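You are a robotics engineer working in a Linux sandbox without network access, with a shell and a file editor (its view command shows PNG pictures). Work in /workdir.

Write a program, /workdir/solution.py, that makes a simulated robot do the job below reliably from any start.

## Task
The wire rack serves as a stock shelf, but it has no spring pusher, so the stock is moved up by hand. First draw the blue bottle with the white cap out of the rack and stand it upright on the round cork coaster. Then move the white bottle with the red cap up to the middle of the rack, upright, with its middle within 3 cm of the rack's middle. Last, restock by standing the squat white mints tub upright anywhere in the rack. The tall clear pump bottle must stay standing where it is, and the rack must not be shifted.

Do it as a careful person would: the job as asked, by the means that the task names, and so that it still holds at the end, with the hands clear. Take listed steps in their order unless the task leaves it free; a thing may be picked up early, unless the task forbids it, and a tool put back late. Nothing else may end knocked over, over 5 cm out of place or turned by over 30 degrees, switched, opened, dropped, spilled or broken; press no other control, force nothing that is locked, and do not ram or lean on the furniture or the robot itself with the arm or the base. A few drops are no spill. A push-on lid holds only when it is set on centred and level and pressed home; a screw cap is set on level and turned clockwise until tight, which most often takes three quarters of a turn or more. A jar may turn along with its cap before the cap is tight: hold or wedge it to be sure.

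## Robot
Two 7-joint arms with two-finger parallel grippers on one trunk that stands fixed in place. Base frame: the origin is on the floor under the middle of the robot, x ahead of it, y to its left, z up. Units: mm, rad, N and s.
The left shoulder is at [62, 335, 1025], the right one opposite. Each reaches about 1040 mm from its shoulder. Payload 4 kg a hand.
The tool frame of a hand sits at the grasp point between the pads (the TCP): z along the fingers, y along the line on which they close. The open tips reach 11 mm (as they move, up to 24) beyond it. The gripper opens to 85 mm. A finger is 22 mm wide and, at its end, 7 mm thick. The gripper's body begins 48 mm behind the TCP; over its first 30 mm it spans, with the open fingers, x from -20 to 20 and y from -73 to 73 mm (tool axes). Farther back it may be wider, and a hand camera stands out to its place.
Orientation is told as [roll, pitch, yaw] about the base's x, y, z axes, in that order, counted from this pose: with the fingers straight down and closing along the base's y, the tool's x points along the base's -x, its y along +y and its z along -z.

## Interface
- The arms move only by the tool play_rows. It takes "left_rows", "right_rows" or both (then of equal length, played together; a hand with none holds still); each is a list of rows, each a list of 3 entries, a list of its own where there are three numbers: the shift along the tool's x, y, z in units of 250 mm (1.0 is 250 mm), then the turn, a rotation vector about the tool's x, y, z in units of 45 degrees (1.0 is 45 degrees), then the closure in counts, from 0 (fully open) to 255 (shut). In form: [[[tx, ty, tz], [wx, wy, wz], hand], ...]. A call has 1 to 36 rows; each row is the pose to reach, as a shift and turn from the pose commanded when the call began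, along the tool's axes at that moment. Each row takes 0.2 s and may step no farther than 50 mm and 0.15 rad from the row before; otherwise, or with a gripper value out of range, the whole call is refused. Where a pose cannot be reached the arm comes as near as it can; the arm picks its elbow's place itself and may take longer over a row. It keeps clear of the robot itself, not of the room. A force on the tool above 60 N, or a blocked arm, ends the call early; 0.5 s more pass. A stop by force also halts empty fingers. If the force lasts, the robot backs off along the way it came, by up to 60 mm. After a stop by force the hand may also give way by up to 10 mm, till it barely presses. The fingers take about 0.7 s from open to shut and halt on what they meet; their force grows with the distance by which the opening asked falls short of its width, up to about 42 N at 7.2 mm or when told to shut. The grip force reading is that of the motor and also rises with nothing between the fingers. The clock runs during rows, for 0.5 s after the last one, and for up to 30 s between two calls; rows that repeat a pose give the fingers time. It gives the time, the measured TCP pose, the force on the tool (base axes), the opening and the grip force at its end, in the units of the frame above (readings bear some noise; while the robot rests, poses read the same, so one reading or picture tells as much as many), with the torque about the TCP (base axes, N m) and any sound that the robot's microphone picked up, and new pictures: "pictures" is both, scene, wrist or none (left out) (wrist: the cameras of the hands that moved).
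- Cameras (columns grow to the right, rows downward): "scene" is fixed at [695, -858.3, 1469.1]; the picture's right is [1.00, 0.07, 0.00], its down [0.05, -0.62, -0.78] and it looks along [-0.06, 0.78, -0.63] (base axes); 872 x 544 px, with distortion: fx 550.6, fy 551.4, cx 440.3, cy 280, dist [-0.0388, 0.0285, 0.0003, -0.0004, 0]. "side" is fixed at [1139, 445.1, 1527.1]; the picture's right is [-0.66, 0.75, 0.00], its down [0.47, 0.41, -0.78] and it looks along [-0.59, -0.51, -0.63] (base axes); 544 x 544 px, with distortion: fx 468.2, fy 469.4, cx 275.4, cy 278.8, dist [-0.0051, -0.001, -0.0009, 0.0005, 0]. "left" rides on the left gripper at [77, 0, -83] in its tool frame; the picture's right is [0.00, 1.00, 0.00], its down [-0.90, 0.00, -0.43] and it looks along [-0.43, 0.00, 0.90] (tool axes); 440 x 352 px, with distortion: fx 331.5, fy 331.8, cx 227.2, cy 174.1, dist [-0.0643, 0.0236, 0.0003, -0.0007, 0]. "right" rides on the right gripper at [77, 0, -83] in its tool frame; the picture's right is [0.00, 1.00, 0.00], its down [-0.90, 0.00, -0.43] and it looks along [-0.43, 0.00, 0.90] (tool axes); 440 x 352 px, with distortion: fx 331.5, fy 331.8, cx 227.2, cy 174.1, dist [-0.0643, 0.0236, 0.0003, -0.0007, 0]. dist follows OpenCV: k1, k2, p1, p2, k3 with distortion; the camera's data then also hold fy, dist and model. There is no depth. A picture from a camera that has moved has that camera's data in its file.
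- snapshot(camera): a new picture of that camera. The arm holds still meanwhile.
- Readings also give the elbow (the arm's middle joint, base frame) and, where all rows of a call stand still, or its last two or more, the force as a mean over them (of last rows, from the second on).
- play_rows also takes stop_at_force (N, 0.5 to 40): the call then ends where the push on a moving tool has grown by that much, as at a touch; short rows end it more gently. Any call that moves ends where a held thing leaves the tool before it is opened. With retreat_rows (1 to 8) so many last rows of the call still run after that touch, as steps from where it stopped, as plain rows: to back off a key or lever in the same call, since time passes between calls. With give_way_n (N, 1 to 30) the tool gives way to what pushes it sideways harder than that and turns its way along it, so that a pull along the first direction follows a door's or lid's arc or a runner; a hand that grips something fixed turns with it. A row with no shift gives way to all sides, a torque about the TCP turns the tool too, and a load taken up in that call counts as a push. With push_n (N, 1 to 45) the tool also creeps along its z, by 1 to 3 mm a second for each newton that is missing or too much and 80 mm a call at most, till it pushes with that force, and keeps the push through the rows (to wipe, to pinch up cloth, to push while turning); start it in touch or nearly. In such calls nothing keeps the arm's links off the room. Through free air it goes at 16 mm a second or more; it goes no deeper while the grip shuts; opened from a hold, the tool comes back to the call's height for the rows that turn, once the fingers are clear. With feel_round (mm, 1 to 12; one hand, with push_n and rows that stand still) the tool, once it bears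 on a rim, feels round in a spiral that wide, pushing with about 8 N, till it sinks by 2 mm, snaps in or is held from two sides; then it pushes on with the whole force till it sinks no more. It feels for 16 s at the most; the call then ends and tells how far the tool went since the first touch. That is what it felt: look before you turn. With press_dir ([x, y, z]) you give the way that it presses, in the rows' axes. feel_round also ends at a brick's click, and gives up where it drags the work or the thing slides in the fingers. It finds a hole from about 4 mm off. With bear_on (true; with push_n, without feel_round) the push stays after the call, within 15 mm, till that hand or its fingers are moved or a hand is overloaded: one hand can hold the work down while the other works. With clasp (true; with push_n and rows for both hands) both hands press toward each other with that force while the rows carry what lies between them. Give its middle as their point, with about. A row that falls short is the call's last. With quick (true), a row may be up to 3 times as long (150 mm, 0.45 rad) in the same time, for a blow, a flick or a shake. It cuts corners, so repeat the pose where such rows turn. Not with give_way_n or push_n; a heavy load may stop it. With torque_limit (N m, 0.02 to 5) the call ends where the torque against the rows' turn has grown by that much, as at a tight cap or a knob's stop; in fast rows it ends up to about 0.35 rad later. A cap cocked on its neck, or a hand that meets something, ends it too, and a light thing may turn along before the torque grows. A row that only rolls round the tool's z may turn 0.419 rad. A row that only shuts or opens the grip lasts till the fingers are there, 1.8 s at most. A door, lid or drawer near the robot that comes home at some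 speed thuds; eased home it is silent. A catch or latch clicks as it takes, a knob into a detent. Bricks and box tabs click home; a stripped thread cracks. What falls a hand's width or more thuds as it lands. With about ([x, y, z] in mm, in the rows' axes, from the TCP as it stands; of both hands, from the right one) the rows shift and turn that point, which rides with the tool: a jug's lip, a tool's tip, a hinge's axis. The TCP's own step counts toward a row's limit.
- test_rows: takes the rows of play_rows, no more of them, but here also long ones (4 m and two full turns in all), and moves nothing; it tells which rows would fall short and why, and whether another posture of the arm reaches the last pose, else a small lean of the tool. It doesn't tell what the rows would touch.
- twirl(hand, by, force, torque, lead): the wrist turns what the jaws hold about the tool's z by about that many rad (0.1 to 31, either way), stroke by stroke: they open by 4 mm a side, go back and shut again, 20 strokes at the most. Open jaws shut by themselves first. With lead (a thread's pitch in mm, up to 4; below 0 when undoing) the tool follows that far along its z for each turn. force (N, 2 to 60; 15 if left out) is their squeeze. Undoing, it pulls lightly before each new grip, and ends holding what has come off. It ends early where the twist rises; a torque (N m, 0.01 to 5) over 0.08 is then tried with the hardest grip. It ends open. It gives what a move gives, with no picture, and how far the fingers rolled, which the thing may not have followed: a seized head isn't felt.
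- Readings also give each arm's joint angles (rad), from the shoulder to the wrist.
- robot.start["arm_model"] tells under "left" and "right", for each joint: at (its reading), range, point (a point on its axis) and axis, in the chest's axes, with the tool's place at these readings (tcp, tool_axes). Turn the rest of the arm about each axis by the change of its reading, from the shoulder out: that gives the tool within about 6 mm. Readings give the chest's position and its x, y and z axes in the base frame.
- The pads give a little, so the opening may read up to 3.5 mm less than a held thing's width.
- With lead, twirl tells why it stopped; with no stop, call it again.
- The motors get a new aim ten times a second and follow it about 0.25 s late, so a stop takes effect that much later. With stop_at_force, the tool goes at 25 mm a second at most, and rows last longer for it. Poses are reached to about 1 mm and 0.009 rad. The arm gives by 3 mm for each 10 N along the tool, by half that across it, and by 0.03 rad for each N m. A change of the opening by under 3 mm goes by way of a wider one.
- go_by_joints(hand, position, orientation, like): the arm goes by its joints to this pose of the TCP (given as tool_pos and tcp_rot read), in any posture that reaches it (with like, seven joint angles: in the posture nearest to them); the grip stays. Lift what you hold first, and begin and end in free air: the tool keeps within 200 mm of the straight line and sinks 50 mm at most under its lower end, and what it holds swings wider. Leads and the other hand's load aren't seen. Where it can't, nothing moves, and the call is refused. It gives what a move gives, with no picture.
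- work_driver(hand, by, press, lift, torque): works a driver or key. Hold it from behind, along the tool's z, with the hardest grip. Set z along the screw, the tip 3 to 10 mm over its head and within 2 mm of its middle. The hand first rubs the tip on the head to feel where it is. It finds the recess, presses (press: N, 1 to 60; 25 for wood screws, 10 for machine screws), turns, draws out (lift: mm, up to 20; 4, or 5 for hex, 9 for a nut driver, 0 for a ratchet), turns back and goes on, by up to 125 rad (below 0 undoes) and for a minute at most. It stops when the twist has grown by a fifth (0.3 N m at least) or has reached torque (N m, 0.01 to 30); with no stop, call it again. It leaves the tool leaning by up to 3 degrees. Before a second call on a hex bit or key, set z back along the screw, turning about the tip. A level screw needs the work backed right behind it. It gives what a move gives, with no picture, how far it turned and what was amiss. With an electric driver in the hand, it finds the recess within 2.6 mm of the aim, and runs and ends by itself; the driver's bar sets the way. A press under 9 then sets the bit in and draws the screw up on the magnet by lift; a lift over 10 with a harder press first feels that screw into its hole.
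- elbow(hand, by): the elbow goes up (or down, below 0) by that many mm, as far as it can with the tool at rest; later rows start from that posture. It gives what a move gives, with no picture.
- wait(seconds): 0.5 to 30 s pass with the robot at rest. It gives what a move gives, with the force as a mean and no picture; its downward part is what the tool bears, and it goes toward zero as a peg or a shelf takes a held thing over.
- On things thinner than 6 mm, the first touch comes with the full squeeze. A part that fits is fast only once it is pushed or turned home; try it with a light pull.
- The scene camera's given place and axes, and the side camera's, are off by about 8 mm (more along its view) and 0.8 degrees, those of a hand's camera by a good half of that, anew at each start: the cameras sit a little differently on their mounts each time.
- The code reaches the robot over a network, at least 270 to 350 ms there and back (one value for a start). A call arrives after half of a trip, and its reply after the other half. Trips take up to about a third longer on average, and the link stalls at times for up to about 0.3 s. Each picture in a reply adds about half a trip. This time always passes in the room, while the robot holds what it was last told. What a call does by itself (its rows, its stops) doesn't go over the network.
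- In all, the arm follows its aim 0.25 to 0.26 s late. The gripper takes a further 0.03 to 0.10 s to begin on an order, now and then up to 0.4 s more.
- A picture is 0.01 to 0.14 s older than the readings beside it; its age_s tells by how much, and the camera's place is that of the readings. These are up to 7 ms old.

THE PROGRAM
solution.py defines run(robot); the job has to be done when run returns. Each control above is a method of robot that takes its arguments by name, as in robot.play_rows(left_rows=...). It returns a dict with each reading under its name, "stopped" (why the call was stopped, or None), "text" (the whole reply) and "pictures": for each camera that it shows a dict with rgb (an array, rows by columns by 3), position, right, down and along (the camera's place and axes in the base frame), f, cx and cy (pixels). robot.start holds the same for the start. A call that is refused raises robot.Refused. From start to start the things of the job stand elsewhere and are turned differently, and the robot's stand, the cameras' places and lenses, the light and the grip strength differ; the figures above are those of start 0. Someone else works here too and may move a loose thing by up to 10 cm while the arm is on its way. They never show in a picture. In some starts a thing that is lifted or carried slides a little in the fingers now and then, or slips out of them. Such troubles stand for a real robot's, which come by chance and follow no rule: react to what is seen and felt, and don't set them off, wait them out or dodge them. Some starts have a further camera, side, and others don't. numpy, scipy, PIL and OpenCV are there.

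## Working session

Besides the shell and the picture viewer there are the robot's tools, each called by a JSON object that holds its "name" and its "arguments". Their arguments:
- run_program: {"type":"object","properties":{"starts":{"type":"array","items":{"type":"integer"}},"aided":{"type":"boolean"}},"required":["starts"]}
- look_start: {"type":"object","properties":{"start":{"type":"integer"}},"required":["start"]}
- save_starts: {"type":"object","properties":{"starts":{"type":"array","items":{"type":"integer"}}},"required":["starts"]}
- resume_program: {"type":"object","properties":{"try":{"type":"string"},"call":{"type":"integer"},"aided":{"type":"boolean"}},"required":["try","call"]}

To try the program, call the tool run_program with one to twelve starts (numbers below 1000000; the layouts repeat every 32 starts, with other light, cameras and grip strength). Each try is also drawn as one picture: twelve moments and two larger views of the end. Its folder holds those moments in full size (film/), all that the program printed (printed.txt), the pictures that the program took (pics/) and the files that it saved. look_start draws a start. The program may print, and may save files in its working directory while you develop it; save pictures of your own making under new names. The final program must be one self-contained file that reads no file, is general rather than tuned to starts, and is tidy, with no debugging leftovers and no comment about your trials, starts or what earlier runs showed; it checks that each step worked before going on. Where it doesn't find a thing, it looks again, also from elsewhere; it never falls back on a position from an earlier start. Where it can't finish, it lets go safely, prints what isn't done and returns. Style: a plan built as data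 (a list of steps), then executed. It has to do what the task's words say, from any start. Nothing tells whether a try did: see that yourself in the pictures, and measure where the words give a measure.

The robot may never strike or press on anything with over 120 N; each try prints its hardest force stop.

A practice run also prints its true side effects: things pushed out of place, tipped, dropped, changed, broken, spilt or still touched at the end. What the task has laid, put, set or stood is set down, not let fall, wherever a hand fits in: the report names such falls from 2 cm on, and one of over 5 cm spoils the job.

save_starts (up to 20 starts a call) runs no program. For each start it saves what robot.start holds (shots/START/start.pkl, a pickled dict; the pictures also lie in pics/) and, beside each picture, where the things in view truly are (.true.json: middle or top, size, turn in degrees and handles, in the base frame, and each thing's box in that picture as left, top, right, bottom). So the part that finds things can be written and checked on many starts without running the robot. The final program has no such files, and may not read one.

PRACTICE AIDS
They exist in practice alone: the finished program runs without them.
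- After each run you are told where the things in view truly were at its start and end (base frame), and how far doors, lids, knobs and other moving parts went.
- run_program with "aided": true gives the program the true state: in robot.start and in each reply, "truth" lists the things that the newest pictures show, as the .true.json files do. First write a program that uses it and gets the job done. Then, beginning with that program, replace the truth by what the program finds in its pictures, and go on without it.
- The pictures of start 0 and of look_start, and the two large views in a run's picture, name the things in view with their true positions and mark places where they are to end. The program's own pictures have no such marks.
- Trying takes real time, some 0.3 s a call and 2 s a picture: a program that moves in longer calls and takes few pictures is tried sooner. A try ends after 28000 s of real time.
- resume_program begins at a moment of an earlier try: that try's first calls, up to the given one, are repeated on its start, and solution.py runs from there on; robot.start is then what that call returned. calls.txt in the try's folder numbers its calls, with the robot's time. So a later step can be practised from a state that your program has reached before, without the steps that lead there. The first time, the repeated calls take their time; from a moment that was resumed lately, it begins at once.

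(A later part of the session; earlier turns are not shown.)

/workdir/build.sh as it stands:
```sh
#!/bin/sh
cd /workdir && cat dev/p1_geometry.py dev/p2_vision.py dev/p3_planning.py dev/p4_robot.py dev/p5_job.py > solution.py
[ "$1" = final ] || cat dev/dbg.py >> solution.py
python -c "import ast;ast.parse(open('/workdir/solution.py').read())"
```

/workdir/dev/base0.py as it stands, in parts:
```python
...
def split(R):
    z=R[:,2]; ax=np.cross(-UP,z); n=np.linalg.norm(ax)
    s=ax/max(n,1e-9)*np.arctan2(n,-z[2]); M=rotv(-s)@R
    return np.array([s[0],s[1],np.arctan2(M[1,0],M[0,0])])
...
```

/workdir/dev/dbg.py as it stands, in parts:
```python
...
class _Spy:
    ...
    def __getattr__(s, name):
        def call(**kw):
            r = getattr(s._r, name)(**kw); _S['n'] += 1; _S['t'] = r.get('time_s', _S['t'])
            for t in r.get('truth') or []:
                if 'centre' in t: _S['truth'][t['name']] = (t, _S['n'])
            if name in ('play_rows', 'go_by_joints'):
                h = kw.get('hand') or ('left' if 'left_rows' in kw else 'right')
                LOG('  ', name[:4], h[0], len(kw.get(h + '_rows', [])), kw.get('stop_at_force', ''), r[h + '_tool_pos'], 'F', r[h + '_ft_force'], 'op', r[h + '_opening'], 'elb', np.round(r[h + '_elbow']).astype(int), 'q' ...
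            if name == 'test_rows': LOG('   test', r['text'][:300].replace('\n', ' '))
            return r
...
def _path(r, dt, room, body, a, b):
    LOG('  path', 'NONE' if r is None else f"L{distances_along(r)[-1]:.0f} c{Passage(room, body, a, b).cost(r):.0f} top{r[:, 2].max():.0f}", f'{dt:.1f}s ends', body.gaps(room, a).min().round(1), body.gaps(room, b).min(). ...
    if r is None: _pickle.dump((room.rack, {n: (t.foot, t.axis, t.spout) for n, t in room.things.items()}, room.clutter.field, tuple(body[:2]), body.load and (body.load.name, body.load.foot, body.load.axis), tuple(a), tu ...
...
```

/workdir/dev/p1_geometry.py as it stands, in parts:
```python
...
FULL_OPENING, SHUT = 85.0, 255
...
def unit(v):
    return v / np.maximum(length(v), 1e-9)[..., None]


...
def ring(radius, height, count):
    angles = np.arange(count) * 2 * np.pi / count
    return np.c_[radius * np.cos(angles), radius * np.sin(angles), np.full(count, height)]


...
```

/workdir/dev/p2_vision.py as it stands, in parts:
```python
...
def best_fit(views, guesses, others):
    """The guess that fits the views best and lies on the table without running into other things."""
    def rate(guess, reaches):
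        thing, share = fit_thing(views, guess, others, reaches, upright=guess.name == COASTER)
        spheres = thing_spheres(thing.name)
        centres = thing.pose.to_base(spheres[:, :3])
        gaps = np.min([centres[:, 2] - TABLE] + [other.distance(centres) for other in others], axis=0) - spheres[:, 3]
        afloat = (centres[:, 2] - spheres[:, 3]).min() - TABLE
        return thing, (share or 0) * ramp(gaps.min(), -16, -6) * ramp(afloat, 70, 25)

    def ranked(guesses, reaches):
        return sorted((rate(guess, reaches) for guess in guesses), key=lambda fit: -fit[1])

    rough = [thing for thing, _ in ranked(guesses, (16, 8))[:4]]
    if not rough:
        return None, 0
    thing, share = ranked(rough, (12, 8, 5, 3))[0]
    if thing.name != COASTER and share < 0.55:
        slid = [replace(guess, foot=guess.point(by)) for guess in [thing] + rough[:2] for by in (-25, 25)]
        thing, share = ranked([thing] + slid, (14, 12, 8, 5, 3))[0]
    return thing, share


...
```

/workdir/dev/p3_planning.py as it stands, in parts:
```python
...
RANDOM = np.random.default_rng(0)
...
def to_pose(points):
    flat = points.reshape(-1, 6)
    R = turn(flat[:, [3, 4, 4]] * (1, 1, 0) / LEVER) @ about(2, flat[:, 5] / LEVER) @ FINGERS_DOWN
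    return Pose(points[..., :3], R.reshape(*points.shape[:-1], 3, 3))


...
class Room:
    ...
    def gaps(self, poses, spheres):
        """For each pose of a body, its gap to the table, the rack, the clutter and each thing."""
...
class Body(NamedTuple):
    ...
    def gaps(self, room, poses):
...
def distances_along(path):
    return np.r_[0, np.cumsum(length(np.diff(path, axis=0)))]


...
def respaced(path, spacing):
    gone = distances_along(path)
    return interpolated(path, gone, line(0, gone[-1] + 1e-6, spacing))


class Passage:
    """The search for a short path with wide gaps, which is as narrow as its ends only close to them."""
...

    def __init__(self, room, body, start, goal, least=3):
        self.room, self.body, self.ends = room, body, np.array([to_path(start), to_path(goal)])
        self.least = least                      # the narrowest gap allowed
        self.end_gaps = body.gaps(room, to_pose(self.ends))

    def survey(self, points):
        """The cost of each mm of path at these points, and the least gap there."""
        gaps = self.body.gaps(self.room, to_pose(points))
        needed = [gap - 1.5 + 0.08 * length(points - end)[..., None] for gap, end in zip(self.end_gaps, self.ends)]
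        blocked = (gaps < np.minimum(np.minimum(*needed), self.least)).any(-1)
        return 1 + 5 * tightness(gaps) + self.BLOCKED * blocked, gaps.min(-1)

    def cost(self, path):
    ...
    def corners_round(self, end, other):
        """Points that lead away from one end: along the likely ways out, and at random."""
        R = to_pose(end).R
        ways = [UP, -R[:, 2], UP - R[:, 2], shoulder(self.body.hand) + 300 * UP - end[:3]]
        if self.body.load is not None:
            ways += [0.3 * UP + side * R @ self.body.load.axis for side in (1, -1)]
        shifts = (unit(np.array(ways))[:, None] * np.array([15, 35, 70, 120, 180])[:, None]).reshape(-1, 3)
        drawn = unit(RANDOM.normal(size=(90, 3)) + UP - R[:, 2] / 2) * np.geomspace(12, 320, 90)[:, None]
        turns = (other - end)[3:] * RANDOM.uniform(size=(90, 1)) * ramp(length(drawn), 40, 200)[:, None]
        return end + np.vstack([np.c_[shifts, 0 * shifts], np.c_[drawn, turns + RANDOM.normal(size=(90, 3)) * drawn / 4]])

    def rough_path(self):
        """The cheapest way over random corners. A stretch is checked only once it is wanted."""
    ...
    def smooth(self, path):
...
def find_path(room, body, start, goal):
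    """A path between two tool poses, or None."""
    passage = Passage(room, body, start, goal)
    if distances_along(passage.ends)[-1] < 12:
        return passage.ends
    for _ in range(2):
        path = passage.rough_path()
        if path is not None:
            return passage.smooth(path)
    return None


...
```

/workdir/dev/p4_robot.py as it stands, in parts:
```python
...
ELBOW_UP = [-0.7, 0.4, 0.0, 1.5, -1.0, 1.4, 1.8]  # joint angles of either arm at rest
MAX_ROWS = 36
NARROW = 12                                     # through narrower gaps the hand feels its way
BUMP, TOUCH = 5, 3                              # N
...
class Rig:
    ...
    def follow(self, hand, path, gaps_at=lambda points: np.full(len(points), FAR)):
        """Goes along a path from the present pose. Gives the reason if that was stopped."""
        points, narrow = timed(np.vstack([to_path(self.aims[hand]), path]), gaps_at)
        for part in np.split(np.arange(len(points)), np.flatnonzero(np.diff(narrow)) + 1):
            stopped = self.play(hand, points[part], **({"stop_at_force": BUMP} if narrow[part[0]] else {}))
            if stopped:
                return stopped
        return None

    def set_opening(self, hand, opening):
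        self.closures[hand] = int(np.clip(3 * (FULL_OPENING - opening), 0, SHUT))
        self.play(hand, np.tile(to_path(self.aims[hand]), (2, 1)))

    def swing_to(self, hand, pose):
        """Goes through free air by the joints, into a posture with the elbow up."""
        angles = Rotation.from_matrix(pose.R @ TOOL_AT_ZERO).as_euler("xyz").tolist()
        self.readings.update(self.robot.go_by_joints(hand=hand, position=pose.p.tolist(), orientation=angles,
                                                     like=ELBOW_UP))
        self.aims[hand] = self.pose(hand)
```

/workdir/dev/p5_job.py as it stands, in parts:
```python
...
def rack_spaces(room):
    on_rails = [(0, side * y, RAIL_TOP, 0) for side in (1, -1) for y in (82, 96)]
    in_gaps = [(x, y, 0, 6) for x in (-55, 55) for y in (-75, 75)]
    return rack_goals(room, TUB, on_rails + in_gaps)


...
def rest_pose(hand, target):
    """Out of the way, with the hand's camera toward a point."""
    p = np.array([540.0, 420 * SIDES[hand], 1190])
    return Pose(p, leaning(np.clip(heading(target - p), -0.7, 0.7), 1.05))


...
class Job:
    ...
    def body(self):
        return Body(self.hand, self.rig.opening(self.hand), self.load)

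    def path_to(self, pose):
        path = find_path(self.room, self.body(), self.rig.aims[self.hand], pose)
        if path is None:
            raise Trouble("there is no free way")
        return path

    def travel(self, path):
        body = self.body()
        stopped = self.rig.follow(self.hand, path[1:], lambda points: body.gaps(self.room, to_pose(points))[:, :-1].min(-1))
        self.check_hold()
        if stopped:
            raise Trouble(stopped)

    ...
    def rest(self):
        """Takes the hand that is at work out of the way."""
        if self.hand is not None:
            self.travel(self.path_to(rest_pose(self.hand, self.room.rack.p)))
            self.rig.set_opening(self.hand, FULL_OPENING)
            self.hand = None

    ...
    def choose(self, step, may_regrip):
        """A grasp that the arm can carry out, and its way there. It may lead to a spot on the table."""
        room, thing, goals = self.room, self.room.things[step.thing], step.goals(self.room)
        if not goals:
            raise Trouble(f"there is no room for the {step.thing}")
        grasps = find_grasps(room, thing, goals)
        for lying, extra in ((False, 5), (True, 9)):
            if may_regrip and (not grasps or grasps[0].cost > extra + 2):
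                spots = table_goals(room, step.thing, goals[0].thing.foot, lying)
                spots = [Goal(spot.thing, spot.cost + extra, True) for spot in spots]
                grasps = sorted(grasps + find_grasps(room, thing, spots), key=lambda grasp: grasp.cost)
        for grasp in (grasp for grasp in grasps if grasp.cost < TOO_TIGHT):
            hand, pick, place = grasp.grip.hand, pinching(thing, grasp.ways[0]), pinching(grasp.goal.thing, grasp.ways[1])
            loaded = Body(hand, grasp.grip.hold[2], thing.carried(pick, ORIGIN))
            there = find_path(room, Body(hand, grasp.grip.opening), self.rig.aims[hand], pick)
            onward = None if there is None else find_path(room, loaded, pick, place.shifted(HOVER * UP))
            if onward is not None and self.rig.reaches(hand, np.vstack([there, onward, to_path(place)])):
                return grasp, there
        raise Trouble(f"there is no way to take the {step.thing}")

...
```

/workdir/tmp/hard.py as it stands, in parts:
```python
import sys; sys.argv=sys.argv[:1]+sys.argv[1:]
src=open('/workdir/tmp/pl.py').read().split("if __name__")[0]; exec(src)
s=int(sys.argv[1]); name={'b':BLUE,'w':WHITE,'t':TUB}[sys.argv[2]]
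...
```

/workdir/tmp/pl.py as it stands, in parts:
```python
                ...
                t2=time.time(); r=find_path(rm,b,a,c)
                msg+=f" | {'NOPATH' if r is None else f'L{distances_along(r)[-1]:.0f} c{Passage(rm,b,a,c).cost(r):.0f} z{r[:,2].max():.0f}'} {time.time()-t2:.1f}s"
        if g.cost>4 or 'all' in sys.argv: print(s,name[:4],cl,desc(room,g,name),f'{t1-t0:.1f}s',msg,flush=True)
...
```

```bash
cd /workdir && python - <<'E'
import re
def sub(f,a,b,n=1):
    s=open(f).read(); assert s.count(a)>=1,(f,a); open(f,'w').write(s.replace(a,b,n))
P3='dev/p3_planning.py'; P4='dev/p4_robot.py'; P5='dev/p5_job.py'; P2='dev/p2_vision.py'
sub(P3,'''    """A path between two tool poses, or None."""
    passage = Passage(room, body, start, goal)
    if distances_along(passage.ends)[-1] < 12:
        return passage.ends
    for _ in range(2):
        path = passage.rough_path()
        if path is not None:
            return passage.smooth(path)
    return None
''','''    """A path between two tool poses, or None. Where there is no clear one, it may graze things."""
    for least in (3, 1, -1.5, -4):
        passage = Passage(room, body, start, goal, least)
        if distances_along(passage.ends)[-1] < 12:
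            return passage.ends
        path = passage.rough_path()
        if path is not None:
            for _ in range(1 if least > 2 else 3):
                path = passage.smooth(path)
            return path
    return None
''')
sub(P3,"def __init__(self, room, body, start, goal, least=3):","def __init__(self, room, body, start, goal, least):")
sub('dev/dbg.py',"Passage(room, body, a, b).cost(r)","Passage(room, body, a, b, -9).cost(r)")
sub('dev/dbg.py',"top{r[:, 2].max():.0f}\"","top{r[:, 2].max():.0f} min{body.gaps(room, to_pose(respaced(r, 4))).min():.1f}\"")
sub('tmp/pl.py',"Passage(rm,b,a,c).cost(r):.0f}","Passage(rm,b,a,c,-9).cost(r):.0f} min{b.gaps(rm,to_pose(respaced(r,4))).min():.1f}")
sub(P2,"for by in (-25, 25)]","for by in (-30, -15, 15, 30)]")
sub(P5,"(x, y, 0, 6)","(x, y, 0, 12)")
sub(P5,"((False, 5), (True, 9))","((False, 6), (True, 9))")
sub(P4,'''        for part in np.split(np.arange(len(points)), np.flatnonzero(np.diff(narrow)) + 1):
''','''        for part in np.split(np.arange(len(points)), np.flatnonzero(np.diff(narrow)) + 1):
            if not narrow[part[0]] and self.readings[hand + "_elbow"][2] < LOW_ELBOW:
                self.readings.update(self.robot.elbow(hand=hand, by=200))
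''')
sub(P4,"MAX_ROWS = 36\n","LOW_ELBOW = 1080\nMAX_ROWS = 36\n")
sub(P5,'''            self.travel(self.path_to(rest_pose(self.hand, self.room.rack.p)))
            self.rig.set_opening(self.hand, FULL_OPENING)
''','''            pose = rest_pose(self.hand, self.room.rack.p)
            self.travel(self.path_to(pose))
            self.rig.set_opening(self.hand, FULL_OPENING)
            self.rig.swing_to(self.hand, pose)
''')
sub('dev/dbg.py',"('play_rows', 'go_by_joints')","('play_rows', 'go_by_joints', 'elbow')")
E
./build.sh; (timeout 500 python tmp/pl.py paths 0 17 11 > tmp/o1.txt 2>&1 &) ; timeout 500 python tmp/pl.py paths 26 28 ; sleep 5; cat tmp/o1.txt
```

```text
26 whit  r c5.0 h147-2 loose1.9 op18 lean24 az9>3 ^ gap6.5/28.3 reach11/58 4.7s  | L536 c830 min6.5 z1190 1.0s | L250 c3633 min-1.9 z984 15.8s | L470 c576 min8.8 z1190 1.2s
28 blue  l c7.2 h65-13 loose1.1 op18 lean69 az-79>20 ^ gap3.1/49.8 reach5/58 3.4s  | L878 c1507 min3.1 z1205 1.7s | L714 c1838 min-2.8 z982 3.1s | L604 c704 min8.8 z1190 1.2s
28 whit  l c17.6 h26-13 loose2.0 op18 lean62 az-61>-54 ^ gap-1.1/1.0 reach5/58 5.7s  | L862 c1733 min-1.1 z1190 1.7s | L573 c2391 min-1.4 z895 17.5s | L775 c1209 min1.0 z1190 1.3s
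0 whit  r c7.6 h149+2 loose2.4 op18 lean20 az-3>-10 ^ gap2.0/35.5 reach8/58 5.0s  | L564 c956 min2.0 z1190 1.1s | NOPATH 10.7s | L520 c619 min8.8 z1190 1.2s
17 whit  r c15.4 h152-0 loose6.0 op18 lean33 az-4>12 ^ gap-0.8/36.3 reach3/58 5.3s  | L583 c1175 min-0.8 z1190 1.4s | L244 c5362 min-3.4 z985 21.1s | L469 c564 min8.8 z1190 1.2s
```

```bash
cd /workdir && cat tmp/o1.txt; timeout 200 python tmp/hard.py 0 w; ls shots/0 shots/0/pics
```

```text
0 whit  r c7.6 h149+2 loose2.4 op18 lean20 az-3>-10 ^ gap2.0/35.5 reach8/58 5.0s  | L564 c956 min2.0 z1190 1.1s | NOPATH 10.7s | L520 c619 min8.8 z1190 1.2s
17 whit  r c15.4 h152-0 loose6.0 op18 lean33 az-4>12 ^ gap-0.8/36.3 reach3/58 5.3s  | L583 c1175 min-0.8 z1190 1.4s | L244 c5362 min-3.4 z985 21.1s | L469 c564 min8.8 z1190 1.2s
blue bottle [-143.8  378.4    6. ] [  0.   0. 100.] gaps [ 5.4 60.  60.  60.  60.  60.  -0.5]
white bottle [129.  -83.7   0.7] [ -7.  -0. 100.] gaps [-1.3  1.  60.  60.   1.5 60.  60. ]
pump bottle [ 62.5 -76.6   2.2] [ -1.   0. 100.] gaps [ 1.5 -0.8 60.  60.   0.9 60.  60. ]
mints tub [ -39.7 -295.4   -0.6] [ -1.   3. 100.] gaps [-1.7 54.9 60.  60.  60.  60.  60. ]
coaster [-143.8  378.4    0. ] [  0.   0. 100.] gaps [-0.5 60.  60.  -0.5 60.  60.  60. ]
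r c7.8 h148+1 loose2.2 op18 lean20 az-4>-14 ^ gap2.1/37.0 reach5/58
r c7.9 h149+1 loose2.4 op18 lean20 az-2>-11 ^ gap2.2/43.5 reach7/58
r c8.2 h148+1 loose2.2 op18 lean19 az-2>-27 ^ gap2.5/37.7 reach4/54
r c10.3 h148+1 loose2.2 op8 lean20 az-3>-10 ^ gap2.1/36.8 reach5/58
relay False r c8.4 h148+1 loose2.0 op18 lean19 az-1>-13 ^ gap2.0/60.0 reach5/58
relay False r c8.9 h148+2 loose2.5 op18 lean21 az-8>-16 ^ gap1.2/59.5 reach9/16
relay False r c10.8 h148+1 loose2.2 op8 lean20 az-1>-18 ^ gap2.4/60.0 reach6/58
relay True r c354.1 h156-1 loose18.3 op18 lean29 az-41>72 v gap-6.5/-7.1 reach-10/-10
relay True r c481.7 h136-7 loose0.7 op18 lean31 az-8>68 ^ gap-14.7/-22.2 reach58/-10
relay True r c484.0 h136-4 loose0.5 op8 lean31 az-8>68 ^ gap-14.6/-23.8 reach58/-10
-1.5 none 4.240098237991333
-4 5103 4.5
-4 5042 6.3
-4 4992 8.0
[129.  -83.7   0.7] 4 [20.5 60.   2.1 -1.3  1.  60.   1.5  6.7]
[128.4 -89.5   4.7] 4 [24.3 60.   3.9  2.7  0.7 60.   1.5  7.7]
[126.1 -95.1   8.3] 4 [28.2 60.   3.2  6.3 -0.5 60.   1.   7.9]
[ 122.7 -100.5   11.4] 3 [31.9 60.   4.3  9.6 -1.1 60.   0.5  7. ]
[ 119.  -106.1   14.9] 3 [35.9 60.   5.2 13.3 -1.7 60.   0.   6.1]
[ 115.7 -112.2   18.6] 3 [40.  60.   5.7 17.1  0.2 60.   0.5  6.3]
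[ 113.2 -118.    23. ] 3 [44.7 60.   7.4 21.4  1.2 60.   1.5  7. ]
[ 111.6 -122.7   28.3] 3 [49.1 60.   8.8 26.6  4.  60.   3.5  7.9]
[ 110.7 -126.    34.3] 3 [49.7 60.  10.4 32.5  5.1 60.   4.5  9.2]
[ 110.7 -128.    40.7] 4 [58.3 60.  11.2 38.8  5.2 60.   5.5 10.9]
[ 111.  -128.9   47.1] 4 [60.  60.  12.7 45.1  4.7 60.   6.  13.4]
[ 111.4 -129.3   53.5] 5 [60.  60.  14.9 51.2  4.3 60.   6.5 16.8]
[ 111.9 -129.3   59.6] 5 [60.  60.  18.7 57.1  4.1 60.   7.  20.5]
[ 112.4 -129.4   65.6] 6 [60.  60.  23.3 60.   3.9 60.   7.9 23.9]
[ 112.5 -129.4   71.4] 6 [60.  60.  28.7 60.   4.1 60.   8.8 26.1]
[ 112.1 -129.1   77.5] 7 [60.  60.  31.4 60.   4.5 60.   8.7 27.8]
[ 111.9 -129.1   83.6] 7 [60.  60.  35.  60.   4.8 60.   9.1 28.7]
[ 112.2 -129.3   89.9] 7 [60.  60.  38.6 60.   4.8 60.  10.5 27.9]
[ 113.3 -129.7   96.5] 8 [60.  60.  42.6 60.   5.9 60.  11.6 27.2]
[ 114.6 -129.6  103. ] 8 [60.  60.  45.9 60.   8.7 60.  13.1 28.3]
[ 116.4 -130.8  109.3] 9 [60.  60.  50.3 60.  11.  60.  15.8 30.2]
[ 118.4 -132.9  115.6] 10 [60.  60.  55.  60.  14.4 60.  19.5 32.7]
['blue bottle', 'pump bottle', 'mints tub', 'coaster']
shots/0:
pics
start.pkl

shots/0/pics:
000_left.json
000_left.png
000_left.true.json
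000_right.json
000_right.png
000_right.true.json
000_scene.json
000_scene.png
000_scene.true.json
000_side.json
000_side.png
000_side.true.json
```

View /workdir/start0/pics/000_scene.png

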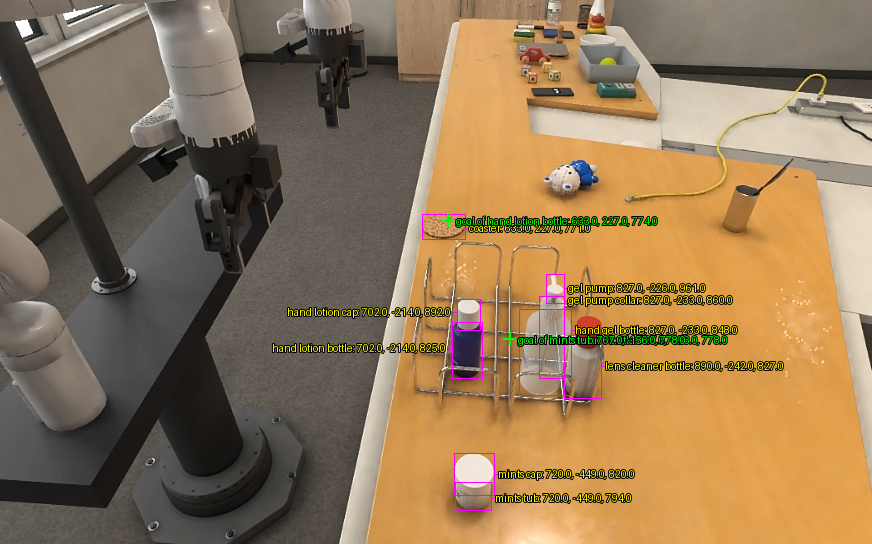

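```bash
cd /workdir && python - <<'E'
def sub(f,a,b,n=1):
    s=open(f).read(); assert s.count(a)>=1,(f,a); open(f,'w').write(s.replace(a,b,n))
P3='dev/p3_planning.py'
sub(P3,'''        drawn = unit(RANDOM''','''        if self.least < 0:
            shifts = np.vstack([shifts, ring(28, 14, 14), ring(50, 30, 24), ring(50, 130, 24)])
        drawn = unit(RANDOM''')
sub(P3,"for least in (3, 1, -1.5, -4):","for least in (3, 1, -3, -7):")
sub(P3,'''            return path
    return None
''','''            if least > 0 or passage.survey(respaced(path, 4))[1].min() > -5:
                return path
    return None
''')
E
./build.sh; (timeout 500 python tmp/pl.py paths 0 17 11 0 > tmp/o1.txt 2>&1 &) ; timeout 500 python tmp/pl.py paths 26 28 17; sleep 15; cat tmp/o1.txt
```

```text
26 whit  r c5.0 h147-2 loose1.9 op18 lean24 az9>3 ^ gap6.5/28.3 reach11/58 5.2s  | L536 c830 min6.5 z1190 1.2s | L249 c3621 min-1.7 z980 17.7s | L470 c576 min8.8 z1190 1.1s
28 blue  l c7.2 h65-13 loose1.1 op18 lean69 az-79>20 ^ gap3.1/49.8 reach5/58 4.4s  | L878 c1507 min3.1 z1205 2.1s | L714 c1838 min-2.8 z982 3.4s | L604 c704 min8.8 z1190 1.3s
28 whit  l c17.6 h26-13 loose2.0 op18 lean62 az-61>-54 ^ gap-1.1/1.0 reach5/58 6.2s  | L862 c1733 min-1.1 z1190 2.2s | L587 c2405 min-1.4 z918 24.7s | L775 c1209 min1.0 z1190 2.2s
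17 whit  r c16.1 h152-1 loose5.0 op18 lean32 az-1>-6 ^ gap-0.7/33.0 reach0/58 5.8s  | L576 c1223 min-0.7 z1190 1.2s | L239 c5444 min-3.5 z982 19.1s | L495 c587 min8.8 z1190 1.0s
0 whit  r c7.6 h149+2 loose2.4 op18 lean20 az-3>-10 ^ gap2.0/35.5 reach8/58 7.1s  | L564 c956 min2.0 z1190 1.1s | L242 c5281 min-2.4 z976 13.6s | L517 c616 min8.8 z1190 1.1s
17 whit  r c15.4 h152-1 loose4.8 op18 lean32 az-3>5 ^ gap-0.7/44.4 reach1/58 5.7s  | L589 c1239 min-0.7 z1190 1.3s | NOPATH 18.5s | L489 c578 min8.8 z1190 1.4s
```

{"name": "run_program", "arguments": {"starts": [64,49,43,58,92], "aided": true}}

```text
start 64: the program ran to its end; ended at 307 s after 111 calls; force stops 0; side effects: none; picture: runs/008_start64/film.png
truly, at the start (base frame, mm): hand lotion bottle middle [702.0, -214.0, 825.0], turned -90.0 degrees; coaster top [633.0, 227.0, 774.0], turned 82.0 degrees; lens cleaner bottle middle [890.0, -242.0, 827.0], turned -91.0 degrees; wire rack top [767.0, -156.0, 778.0], turned -90.0 degrees; mints tub middle [720.0, -449.0, 794.0], turned -90.0 degrees; hand gel bottle middle [827.0, -233.0, 848.0], turned -92.0 degrees; coaster middle [633.0, 227.0, 771.0], turned 82.0 degrees; hand lotion cap middle [702.0, -214.0, 892.0], turned -90.0 degrees
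truly, at the end (base frame, mm): hand lotion bottle middle [632.0, 227.0, 831.0], turned -91.0 degrees; coaster top [633.0, 227.0, 774.0], turned 82.0 degrees; lens cleaner bottle middle [767.0, -155.0, 836.0], turned -116.0 degrees; wire rack top [768.0, -155.0, 778.0], turned -89.0 degrees; mints tub middle [770.0, -60.0, 804.0], turned -89.0 degrees; hand gel bottle middle [827.0, -233.0, 848.0], turned -92.0 degrees; hand lotion cap middle [632.0, 227.0, 898.0], turned -91.0 degrees; gel pump middle [827.0, -226.0, 961.0], slid to -0.0 (shut 0.0, open 14.0); gel pump collar middle [827.0, -233.0, 860.0], turned -92.0 degrees
truly, parts that move: gel pump slides from 0 (shut) to 14 (open) mm: -0 at the start, -0 to -0 on the way, -0 at the end

start 49: the program ran to its end; ended at 586 s after 214 calls; force stops 0; side effects: lens cleaner tipped; picture: runs/008_start49/film.png
truly, at the start (base frame, mm): hand lotion bottle middle [752.0, -263.0, 825.0], turned -90.0 degrees; coaster top [781.0, 173.0, 774.0], turned 94.0 degrees; lens cleaner bottle middle [940.0, -291.0, 827.0], turned -91.0 degrees; wire rack top [817.0, -205.0, 778.0], turned -90.0 degrees; mints tub middle [770.0, -498.0, 794.0], turned -90.0 degrees; hand gel bottle middle [876.0, -283.0, 848.0], turned -96.0 degrees
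truly, at the end (base frame, mm): hand lotion bottle middle [781.0, 175.0, 831.0], turned -89.0 degrees; coaster top [781.0, 173.0, 774.0], turned 94.0 degrees; lens cleaner bottle middle [778.0, -240.0, 798.0], turned 142.0 degrees; wire rack top [836.0, -226.0, 778.0], turned -96.0 degrees; mints tub middle [770.0, -498.0, 794.0], turned -90.0 degrees; hand gel bottle middle [885.0, -306.0, 848.0], turned -97.0 degrees; gel pump middle [886.0, -298.0, 961.0], slid to -0.0 (shut 0.0, open 14.0); mints cap middle [770.0, -498.0, 820.0], turned -90.0 degrees; hand lotion cap middle [781.0, 175.0, 898.0], turned -89.0 degrees
truly, parts that move: gel pump slides from 0 (shut) to 14 (open) mm: -0 at the start, -0 to -0 on the way, -0 at the end
While trying to move the white bottle to the middle of the rack: there is no free way
While trying to move the white bottle to the middle of the rack: stopped in row 13 (right hand): the force on the tool changed by as much as was asked; the commanded pose now lies on the row's line, as far along as the tool got
While trying to move the white bottle to the middle of the rack: stopped in row 6 (right hand): the force on the tool changed by as much as was asked; the commanded pose now lies on the row's line, as far along as the tool got
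While trying to move the white bottle to the middle of the rack: stopped in row 5 (right hand): the force on the tool changed by as much as was asked; the commanded pose now lies on the row's line, as far along as the tool got
While trying to move the white bottle to the middle of the rack: stopped in row 6 (right hand): the force on the tool changed by as much as was asked; the commanded pose now lies on the row's line, as far along as the tool got
Not done: move the white bottle to the middle of the rack
Not done: stand the mints tub in the rack

start 43: the program ran to its end; ended at 263 s after 92 calls; force stops 0; side effects: hand gel tipped; hand gel was pushed out of place; picture: runs/008_start43/film.png
truly, at the start (base frame, mm): hand lotion bottle middle [702.0, -263.0, 825.0], turned -90.0 degrees; coaster top [821.0, 212.0, 774.0], turned 27.0 degrees; lens cleaner bottle middle [890.0, -291.0, 827.0], turned -91.0 degrees; wire rack top [767.0, -205.0, 778.0], turned -90.0 degrees; mints tub middle [720.0, -498.0, 794.0], turned -90.0 degrees; hand gel bottle middle [822.0, -276.0, 848.0], turned -107.0 degrees; hand lotion cap middle [702.0, -263.0, 892.0], turned -90.0 degrees
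truly, at the end (base frame, mm): hand lotion bottle middle [822.0, 212.0, 831.0], turned -90.0 degrees; coaster top [821.0, 212.0, 774.0], turned 27.0 degrees; lens cleaner bottle middle [803.0, -440.0, 825.0], turned -111.0 degrees; wire rack top [766.0, -221.0, 778.0], turned -94.0 degrees; mints tub middle [720.0, -498.0, 794.0], turned -90.0 degrees; hand gel bottle middle [738.0, -227.0, 809.0], turned -114.0 degrees; lens cleaner cap middle [803.0, -440.0, 892.0], turned -111.0 degrees; mints cap middle [720.0, -498.0, 820.0], turned -90.0 degrees
truly, parts that move: gel pump slides from 0 (shut) to 14 (open) mm: -0 at the start, -0 to -0 on the way, -0 at the end; latch of network plug A turns from 0 (shut) to 4 (open) degrees: -0 at the start, -0 to -0 on the way, -0 at the end
While trying to move the white bottle to the middle of the rack: the arm fell short
While trying to move the white bottle to the middle of the rack: the arm fell short
While trying to move the white bottle to the middle of the rack: there is no room for the white bottle
While trying to move the white bottle to the middle of the rack: there is no room for the white bottle
While trying to move the white bottle to the middle of the rack: there is no room for the white bottle
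While trying to move the white bottle to the middle of the rack: there is no room for the white bottle
While trying to move the white bottle to the middle of the rack: there is no room for the white bottle
Not done: move the white bottle to the middle of the rack
Not done: stand the mints tub in the rack

start 58: the program ran to its end; ended at 601 s after 231 calls; force stops 0; side effects: hand gel was pushed out of place; wire rack was pushed out of place; picture: runs/008_start58/film.png
truly, at the start (base frame, mm): hand lotion bottle middle [702.0, -270.0, 825.0], turned -90.0 degrees; coaster top [641.0, 296.0, 774.0], turned -65.0 degrees; lens cleaner bottle middle [890.0, -278.0, 827.0], turned -91.0 degrees; wire rack top [767.0, -192.0, 778.0], turned -90.0 degrees; mints tub middle [720.0, -485.0, 794.0], turned -90.0 degrees; hand gel bottle middle [822.0, -263.0, 848.0], turned -107.0 degrees; hand lotion cap middle [702.0, -270.0, 892.0], turned -90.0 degrees; gel pump middle [824.0, -255.0, 961.0], slid to -0.0 (shut 0.0, open 14.0)
truly, at the end (base frame, mm): hand lotion bottle middle [640.0, 297.0, 831.0], turned -92.0 degrees; coaster top [641.0, 296.0, 774.0], turned -65.0 degrees; lens cleaner bottle middle [682.0, 100.0, 825.0], turned 24.0 degrees; wire rack top [779.0, -318.0, 778.0], turned -118.0 degrees; mints tub middle [709.0, -503.0, 794.0], turned -82.0 degrees; hand gel bottle middle [794.0, -418.0, 848.0], turned -119.0 degrees; hand lotion cap middle [640.0, 297.0, 898.0], turned -92.0 degrees; gel pump middle [798.0, -412.0, 961.0], slid to -0.0 (shut 0.0, open 14.0); gel pump collar middle [794.0, -418.0, 860.0], turned -119.0 degrees; mints cap middle [709.0, -503.0, 820.0], turned -82.0 degrees; coaster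 middle [641.0, 296.0, 771.0], turned -65.0 degrees
truly, parts that move: gel pump slides from 0 (shut) to 14 (open) mm: -0 at the start, -0 to -0 on the way, -0 at the end
While trying to move the white bottle to the middle of the rack: stopped in row 10 (right hand): the force on the tool changed by as much as was asked; the commanded pose now lies on the row's line, as far along as the tool got
While trying to move the white bottle to the middle of the rack: stopped in row 12 (right hand): the force on the tool changed by as much as was asked; the commanded pose now lies on the row's line, as far along as the tool got
Not done: move the white bottle to the middle of the rack
Not done: stand the mints tub in the rack

start 92: the program ran to its end; ended at 501 s after 184 calls; force stops 0; side effects: none; picture: runs/008_start92/film.png
truly, at the start (base frame, mm): hand lotion bottle middle [760.0, -57.0, 794.0], turned 17.0 degrees; coaster top [883.0, 310.0, 774.0], turned -57.0 degrees; lens cleaner bottle middle [878.0, -58.0, 796.0], turned 7.0 degrees; wire rack top [822.0, -134.0, 778.0], turned -90.0 degrees; mints tub middle [770.0, -419.0, 794.0], turned -90.0 degrees; hand gel bottle middle [876.0, -217.0, 848.0], turned -89.0 degrees
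truly, at the end (base frame, mm): hand lotion bottle middle [881.0, 311.0, 831.0], turned -128.0 degrees; coaster top [883.0, 310.0, 774.0], turned -57.0 degrees; lens cleaner bottle middle [823.0, -133.0, 836.0], turned -137.0 degrees; wire rack top [822.0, -136.0, 778.0], turned -91.0 degrees; mints tub middle [824.0, -35.0, 804.0], turned -92.0 degrees; hand gel bottle middle [877.0, -217.0, 848.0], turned -89.0 degrees
truly, parts that move: gel pump slides from 0 (shut) to 14 (open) mm: -0 at the start, -0 to -0 on the way, -0 at the end
While trying to move the white bottle to the middle of the rack: stopped in row 14 (left hand): the force on the tool changed by as much as was asked; the commanded pose now lies on the row's line, as far along as the tool got
While trying to move the white bottle to the middle of the rack: stopped in row 9 (left hand): the force on the tool changed by as much as was asked; the commanded pose now lies on the row's line, as far along as the tool got
```

```bash
cd /workdir && sed -n '/CHOSE white/,$p' runs/008_start43/log.txt | cut -c1-260 | sed 's/ elb [^]]*]//' | head -40; echo; sed -n '/CHOSE white/,$p' runs/008_start58/log.txt | cut -c1-260 | sed 's/ elb [^]]*]//' | head -40
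```

```text
[50 135s cpu109] CHOSE white bottle r c9.0 h149-4 play9.0 lean21^ spin[-23.6 -54.5] goal[ 766.  -192.7  778. ] 61.4s
[51 169s cpu109]    play r 2  [540.3, -419.7, 1189.9] F [-1.1, 0.1, -0.2] op 55.3 q [-0.9  0.2 -0.1  1.7 -1.1  1.3  1.8]  
[52 174s cpu109]    play r 18  [867.3, -297.6, 978.5] F [-0.4, -0.9, -0.2] op 55.3 q [ 0.2  1.   0.3  0.7 -0.2  1.  -0.4]  
[56 174s cpu110] LOOK 1.2s bl0.8/1.0 wh0.55/1.6 pu0.64/1.5 mi0.91/2.5 co0.46/0.7 | blue[821 212   6]t0 err[-0.8 -0.1  0.2]/0 whit[ 893 -292    1]t4 err[-0.5 -0.6 -0.5]/-0 pump[ 822 -276    2]t0 err[-0.3  0.   1.5]/0 mint[ 719 -498    0]t0 err[-0.9 -0.3  0.4]/0
[56 174s cpu111]   path L69 c408 top979 min2.1 0.9s ends 31.2 2.1
[57 179s cpu111]    play r 2  [875.3, -295.6, 954.2] F [1.5, -0.7, 1.0] op 55.3 q [ 0.2  1.   0.4  0.6 -0.2  1.1 -0.4]  
[58 182s cpu111]    play r 8 5 [880.5, -290.2, 918.5] F [1.3, 0.0, 1.7] op 55.3 q [ 0.2  1.2  0.4  0.3 -0.2  1.3 -0.5]  
[59 183s cpu111]    play r 2  [880.2, -290.3, 918.0] F [0.0, 0.2, -0.3] op 36.5 q [ 0.2  1.2  0.4  0.3 -0.2  1.3 -0.5]  
[59 183s cpu111]   place 0.2 [ 765.7 -204.7  778. ]
[59 183s cpu128]   path L379 c4992 top997 min-1.0 16.7s ends -1.0 13.5
[60 208s cpu128]    play r 36 5 [786.7, -330.8, 979.1] F [-0.3, -0.2, -0.4] op 36.5 q [ 0.2  0.9  0.4  0.8 -0.1  1.2 -0.4]  
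[61 210s cpu128]    play r 5 5 [769.6, -324.8, 988.9] F [0.1, -1.2, -0.3] op 36.5 q [ 0.2  0.9  0.4  0.8 -0.1  1.3 -0.4]  
[62 213s cpu128]    play r 8  [731.6, -220.7, 992.8] F [-2.6, -2.3, 22.0] op 36.5 q [ 0.5  0.9  0.5  0.8 -0.1  1.4 -1. ]  
[62 213s cpu128] PRINT While trying to move the white bottle to the middle of the rack: the arm fell short
[66 213s cpu135]   found ('pump bottle', array([ 816.3, -254.1,  812.4])) 0.7 3.3s
[66 213s cpu135] LOOK 6.6s bl0.81/0.9 wh0.61/6.0 pu0.03/18.1 mi0.84/4.1 co0.44/0.5 | blue[821 212   6]t0 err[-0.8 -0.1  0.2]/0 whit[ 733 -226   76]t1 err[-1.2 -0.6  1. ]/0 pump[ 816 -254   44]t91 err[-1.7  0.7  0.6]/-0 mint[ 719 -497    3]t4 err[-0.6 -0.9  2.9
[66 213s cpu135]   place 2.3 [ 800. -440.  768.]
[66 213s cpu137]   path L358 c688 top1066 min-2.0 2.1s ends -2.0 13.4
[67 226s cpu137]    play r 5 5 [733.5, -228.7, 993.6] F [-0.4, 0.1, 1.6] op 36.5 q [ 0.4  0.9  0.5  0.8 -0.1  1.3 -1. ]  
[67 226s cpu137] PRINT While trying to move the white bottle to the middle of the rack: the arm fell short
[71 226s cpu138] LOOK 1.2s bl0.81/1.0 wh0.6/0.8 pu0.7/3.4 mi0.78/0.2 co0.44/0.5 | blue[821 212   6]t0 err[-0.8 -0.1  0.2]/0 whit[ 736 -230   77]t0 err[-0.9  0.7  0.7]/-1 pump[ 815 -255   46]t92 err[-1.7  0.4  0.2]/-1 mint[ 719 -497    3]t4 err[-0.6 -0.9  2.9]/
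[71 226s cpu139]   place 2.2 [ 800. -440.  768.]
[71 226s cpu141]   path L361 c623 top1070 min-1.0 1.9s ends -1.0 13.4
[72 233s cpu141]    play r 5 5 [731.9, -236.6, 1013.4] F [0.7, 0.8, -1.2] op 36.5 q [ 0.4  0.8  0.5  0.8 -0.1  1.4 -1. ]  
[73 236s cpu141]    play r 10  [790.0, -438.8, 982.6] F [0.6, -0.1, -0.7] op 36.5 q [ 0.1  0.9  0.5  0.8 -0.2  1.1 -0.6]  
[77 236s cpu142] LOOK 1.1s bl0.81/1.1 wh0.74/1.2 pu0.8/16.0 mi0.86/4.9 co0.44/0.5 | blue[821 212   6]t0 err[-0.8 -0.1  0.2]/0 whit[ 805 -448   67]t5 err[-1.4  0.   0.5]/-2 pump[ 810 -254   54]t99 err[-1.9  0.   0.7]/-1 mint[ 719 -497   -1]t1 err[-1.   0.5 -0.6
[77 236s cpu142]   place 0.7 [ 800. -440.  768.]
[77 236s cpu143]   path L56 c82 top982 min13.4 0.9s ends 48.5 13.4
[78 242s cpu143]    play r 5  [796.0, -438.9, 930.5] F [0.5, 0.1, -0.3] op 36.5 q [ 0.1  1.   0.4  0.7 -0.2  1.2 -0.6]  
[79 245s cpu143]    play r 15 3 [797.0, -437.7, 917.6] F [0.8, -0.1, 0.6] op 36.5 q [ 0.1  1.   0.4  0.7 -0.2  1.2 -0.6] STOP stopped in row 13 (right hand): the force on the tool changed by as much as was asked; the commanded pose now lie
[83 245s cpu144] LOOK 1.1s bl0.8/1.0 wh0.69/1.2 pu0.79/4.9 mi0.85/0.5 co0.43/0.5 | blue[821 212   6]t0 err[-0.8 -0.1  0.2]/0 whit[ 801 -440    1]t0 err[-0.6  0.1  0.7]/-1 pump[ 811 -258   51]t98 err[-1.4 -2.5 -1.5]/-2 mint[ 719 -497   -1]t1 err[-1.   0.5 -0.6]
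[84 250s cpu144]    play r 2  [797.0, -437.7, 917.5] F [-0.8, -0.4, -0.3] op 54.7 q [ 0.1  1.   0.4  0.7 -0.2  1.2 -0.6]  
[84 250s cpu146]   path L536 c633 top1190 min8.3 1.5s ends 8.3 60.0
[85 253s cpu146]    play r 4 5 [788.9, -430.9, 939.9] F [0.3, -0.7, -0.3] op 55.1 q [ 0.1  1.   0.4  0.7 -0.2  1.2 -0.6]  
[86 258s cpu146]    play r 21  [539.9, -420.5, 1190.5] F [0.5, 0.2, 0.6] op 55.1 q [-0.9  0.2 -0.2  1.7 -1.1  1.3  1.8]  
[87 260s cpu146]    play r 2  [540.1, -420.4, 1190.4] F [-0.2, 0.1, 0.2] op 85.1 q [-0.9  0.2 -0.2  1.7 -1.1  1.3  1.8]  
[88 261s cpu146]    go_b r 0  [540.0, -420.5, 1190.5] F [0.7, -0.1, -1.0] op 85.1 q [-0.9  0.2 -0.2  1.7 -1.1  1.3  1.8]  
[92 261s cpu147] LOOK 1.1s bl0.78/0.8 wh0.76/2.7 pu0.77/5.7 mi0.94/3.8 co0.41/0.5 | blue[821 212   6]t0 err[-0.8 -0.1  0.2]/0 whit[ 801 -440    1]t0 err[-2.6  0.1  1.7]/0 pump[ 811 -254   55]t100 err[-1.6 -0.6  0.2]/-0 mint[ 719 -498    2]t2 err[-0.6 -0.8  2.3
[92 261s cpu147] PRINT While trying to move the white bottle to the middle of the rack: there is no room for the white bottle
[92 261s cpu147] PRINT While trying to move the white bottle to the middle of the rack: there is no room for the white bottle

[50 146s cpu108] CHOSE white bottle r c9.4 h149-3 play9.0 lean22^ spin[-24.2 -52.9] goal[ 766.  -192.3  778. ] 61.9s
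[51 180s cpu108]    play r 2  [540.1, -420.2, 1189.8] F [-0.2, -0.8, 0.3] op 55.0 q [-0.9  0.2 -0.2  1.7 -1.1  1.3  1.8]  
[52 185s cpu108]    play r 19  [873.0, -289.9, 977.8] F [0.0, 0.5, -0.4] op 55.0 q [ 0.2  1.   0.3  0.7 -0.1  1.  -0.5]  
[56 185s cpu109] LOOK 1.1s bl0.77/2.7 wh0.66/2.5 pu0.68/2.0 mi0.81/4.9 co0.53/0.9 | blue[639 295   5]t0 err[-0.6 -1.8 -0.1]/0 whit[ 893 -279    0]t3 err[-0.9 -1.3 -1.3]/-1 pump[ 822 -264    2]t0 err[-0.2 -0.5  1.5]/0 mint[ 719 -490    0]t5 err[-1.2 -2.7  0.3]/
[56 185s cpu110]   path L70 c427 top978 min0.9 0.8s ends 35.6 0.9
[57 190s cpu110]    play r 2  [880.4, -284.7, 954.8] F [-0.5, -0.2, -0.1] op 55.0 q [ 0.2  1.1  0.3  0.6 -0.1  1.1 -0.5]  
[58 193s cpu110]    play r 8 5 [881.3, -278.6, 916.4] F [0.8, -0.2, 0.3] op 55.0 q [ 0.2  1.2  0.3  0.4 -0.1  1.2 -0.5]  
[59 195s cpu110]    play r 2  [881.1, -278.4, 916.8] F [0.2, 0.6, 2.0] op 36.5 q [ 0.2  1.2  0.3  0.4 -0.1  1.2 -0.5]  
[59 195s cpu110]   place 0.1 [ 766.  -192.3  778. ]
[59 195s cpu126]   path L361 c4977 top991 min-1.2 15.6s ends -1.2 13.5
[60 213s cpu126]    play r 36 5 [870.5, -301.3, 934.5] F [0.4, -0.4, -4.1] op 36.5 q [ 0.2  1.1  0.3  0.4 -0.1  1.2 -0.5] STOP stopped in row 10 (right hand): the force on the tool changed by as much as was asked; the commanded pose now li
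[60 213s cpu126] PRINT While trying to move the white bottle to the middle of the rack: stopped in row 10 (right hand): the force on the tool changed by as much as was asked; the commanded pose now lies on the row's line, as far along as the tool got
[64 213s cpu127] LOOK 1.0s bl0.78/2.7 wh0.61/3.7 pu0.63/16.7 mi0.83/3.6 co0.52/0.9 | blue[639 295   5]t0 err[-0.6 -1.8 -0.1]/0 whit[ 882 -302   20]t3 err[-0.3 -0.1  1.9]/-1 pump[ 819 -280    3]t0 err[-0.7 -0.7  2.8]/0 mint[ 718 -493    0]t10 err[-1.7 -4.  -0.5
[64 213s cpu127]   place 2.4 [ 800. -560.  768.]
[64 213s cpu144]   path L330 c2057 top974 min-1.7 17.0s ends -1.7 13.4
[65 237s cpu145]    play r 18 5 [870.9, -326.9, 948.0] F [0.0, 0.2, -0.2] op 36.5 q [ 0.2  1.1  0.3  0.5 -0.1  1.2 -0.4] STOP stopped in row 12 (right hand): the force on the tool changed by as much as was asked; the commanded pose now lie
[65 237s cpu145] PRINT While trying to move the white bottle to the middle of the rack: stopped in row 12 (right hand): the force on the tool changed by as much as was asked; the commanded pose now lies on the row's line, as far along as the tool got
[69 237s cpu146] LOOK 1.1s bl0.77/2.7 wh0.66/2.3 pu0.68/23.9 mi0.82/6.2 co0.53/0.8 | blue[639 295   5]t0 err[-0.6 -1.8 -0.1]/0 whit[ 884 -337   34]t6 err[-1.9  0.7  0.6]/0 pump[ 818 -303    1]t0 err[-0.4 -0.7  1.3]/0 mint[ 716 -499    0]t16 err[-2.6 -7.3 -1.5]
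[69 237s cpu146]   place 2.3 [ 800. -560.  768.]
[69 237s cpu158]   path L296 c889 top973 min0.2 11.7s ends 0.2 13.4
[70 255s cpu158]    play r 9 5 [887.1, -352.1, 960.2] F [-0.9, 0.7, -1.1] op 36.5 q [ 0.2  1.1  0.4  0.5 -0.1  1.1 -0.4]  
[71 257s cpu158]    play r 8  [818.7, -523.9, 960.6] F [0.9, 2.7, 0.2] op 36.5 q [-0.2  0.9  0.2  0.8 -0.1  1.  -0.1]  
[75 257s cpu163]   found ('pump bottle', array([ 802.3, -425.6,  769.3])) 0.69 2.3s
[75 257s cpu163] LOOK 5.3s bl0.77/2.7 wh0.51/22.2 pu0.08/25.0 mi0.63/18.3 co0.53/0.8 | blue[639 295   5]t0 err[-0.6 -1.8 -0.1]/0 whit[ 813 -520   46]t5 err[-1.5 -0.4  0.9]/-0 pump[ 802 -425    2]t0 err[-0.8 -0.5  1.5]/0 mint[ 707 -502    2]t5 err[-0.8  1.5  1.
[75 257s cpu163]   place 0.8 [ 800. -560.  768.]
[75 257s cpu164]   path L55 c86 top960 min13.4 1.0s ends 35.7 13.4
[76 268s cpu164]    play r 5  [797.2, -558.2, 929.4] F [0.3, -0.4, -0.2] op 36.5 q [-0.2  0.9  0.2  1.1 -0.1  0.7 -0. ]  
[77 271s cpu164]    play r 15 3 [797.4, -558.1, 915.1] F [0.3, -0.3, 1.6] op 36.5 q [-0.2  0.9  0.2  1.1 -0.1  0.7 -0. ] STOP stopped in row 12 (right hand): the force on the tool changed by as much as was asked; the commanded pose now lie
[81 271s cpu165] LOOK 1.0s bl0.78/2.7 wh0.54/2.2 pu0.71/1.6 mi0.64/1.5 co0.53/0.9 | blue[639 295   5]t0 err[-0.6 -1.8 -0.1]/0 whit[ 801 -561    0]t0 err[-2.  -2.2 -0.6]/-1 pump[ 802 -425    2]t0 err[0.2 0.5 1.5]/0 mint[ 707 -502    2]t5 err[-0.8  2.5  1.6]/5 c
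[82 275s cpu165]    play r 2  [797.4, -558.2, 915.1] F [0.1, 0.1, 0.2] op 55.0 q [-0.2  0.9  0.2  1.1 -0.1  0.7 -0. ]  
[82 275s cpu167]   path L502 c605 top1190 min7.8 1.3s ends 7.8 60.0
[83 278s cpu167]    play r 4 5 [782.9, -554.1, 932.5] F [-0.1, -1.0, 0.6] op 55.0 q [-0.2  0.8  0.2  1.1 -0.1  0.7 -0. ]  
[84 283s cpu167]    play r 18  [539.6, -420.3, 1190.5] F [0.2, -0.4, 0.0] op 55.0 q [-1.3  0.3 -0.7  1.7 -1.   1.2  1.7]  
[85 284s cpu167]    play r 2  [539.7, -420.2, 1190.4] F [-0.9, -0.3, 1.1] op 85.2 q [-1.3  0.3 -0.7  1.7 -1.   1.2  1.7]  
[86 287s cpu167]    go_b r 0  [540.3, -420.2, 1190.8] F [-0.7, 0.7, -0.2] op 85.2 q [-0.9  0.2 -0.2  1.7 -1.1  1.3  1.8]  
[90 287s cpu168] LOOK 1.2s bl0.79/2.1 wh0.61/1.8 pu0.71/1.8 mi0.67/3.9 co0.51/0.9 | blue[639 295   5]t0 err[-0.6 -1.8 -0.1]/0 whit[ 801 -561    0]t0 err[-2.  -3.2  0.4]/0 pump[ 802 -425    2]t0 err[0.2 0.5 1.5]/0 mint[ 709 -504    1]t3 err[-0.3  0.2  0.5]/3 co
[90 287s cpu174]   grasps [1.7 1.9 2.3 2.3 2.3 2.5 2.6 2.6 2.9 2.9] 6.3s
[90 287s cpu176]   path L473 c630 top1191 min8.8 1.2s ends 60.0 8.8
[90 287s cpu178]   path L560 c799 top1059 min-0.7 2.3s ends -0.7 13.5
[91 287s cpu178]    test every row is in reach
```

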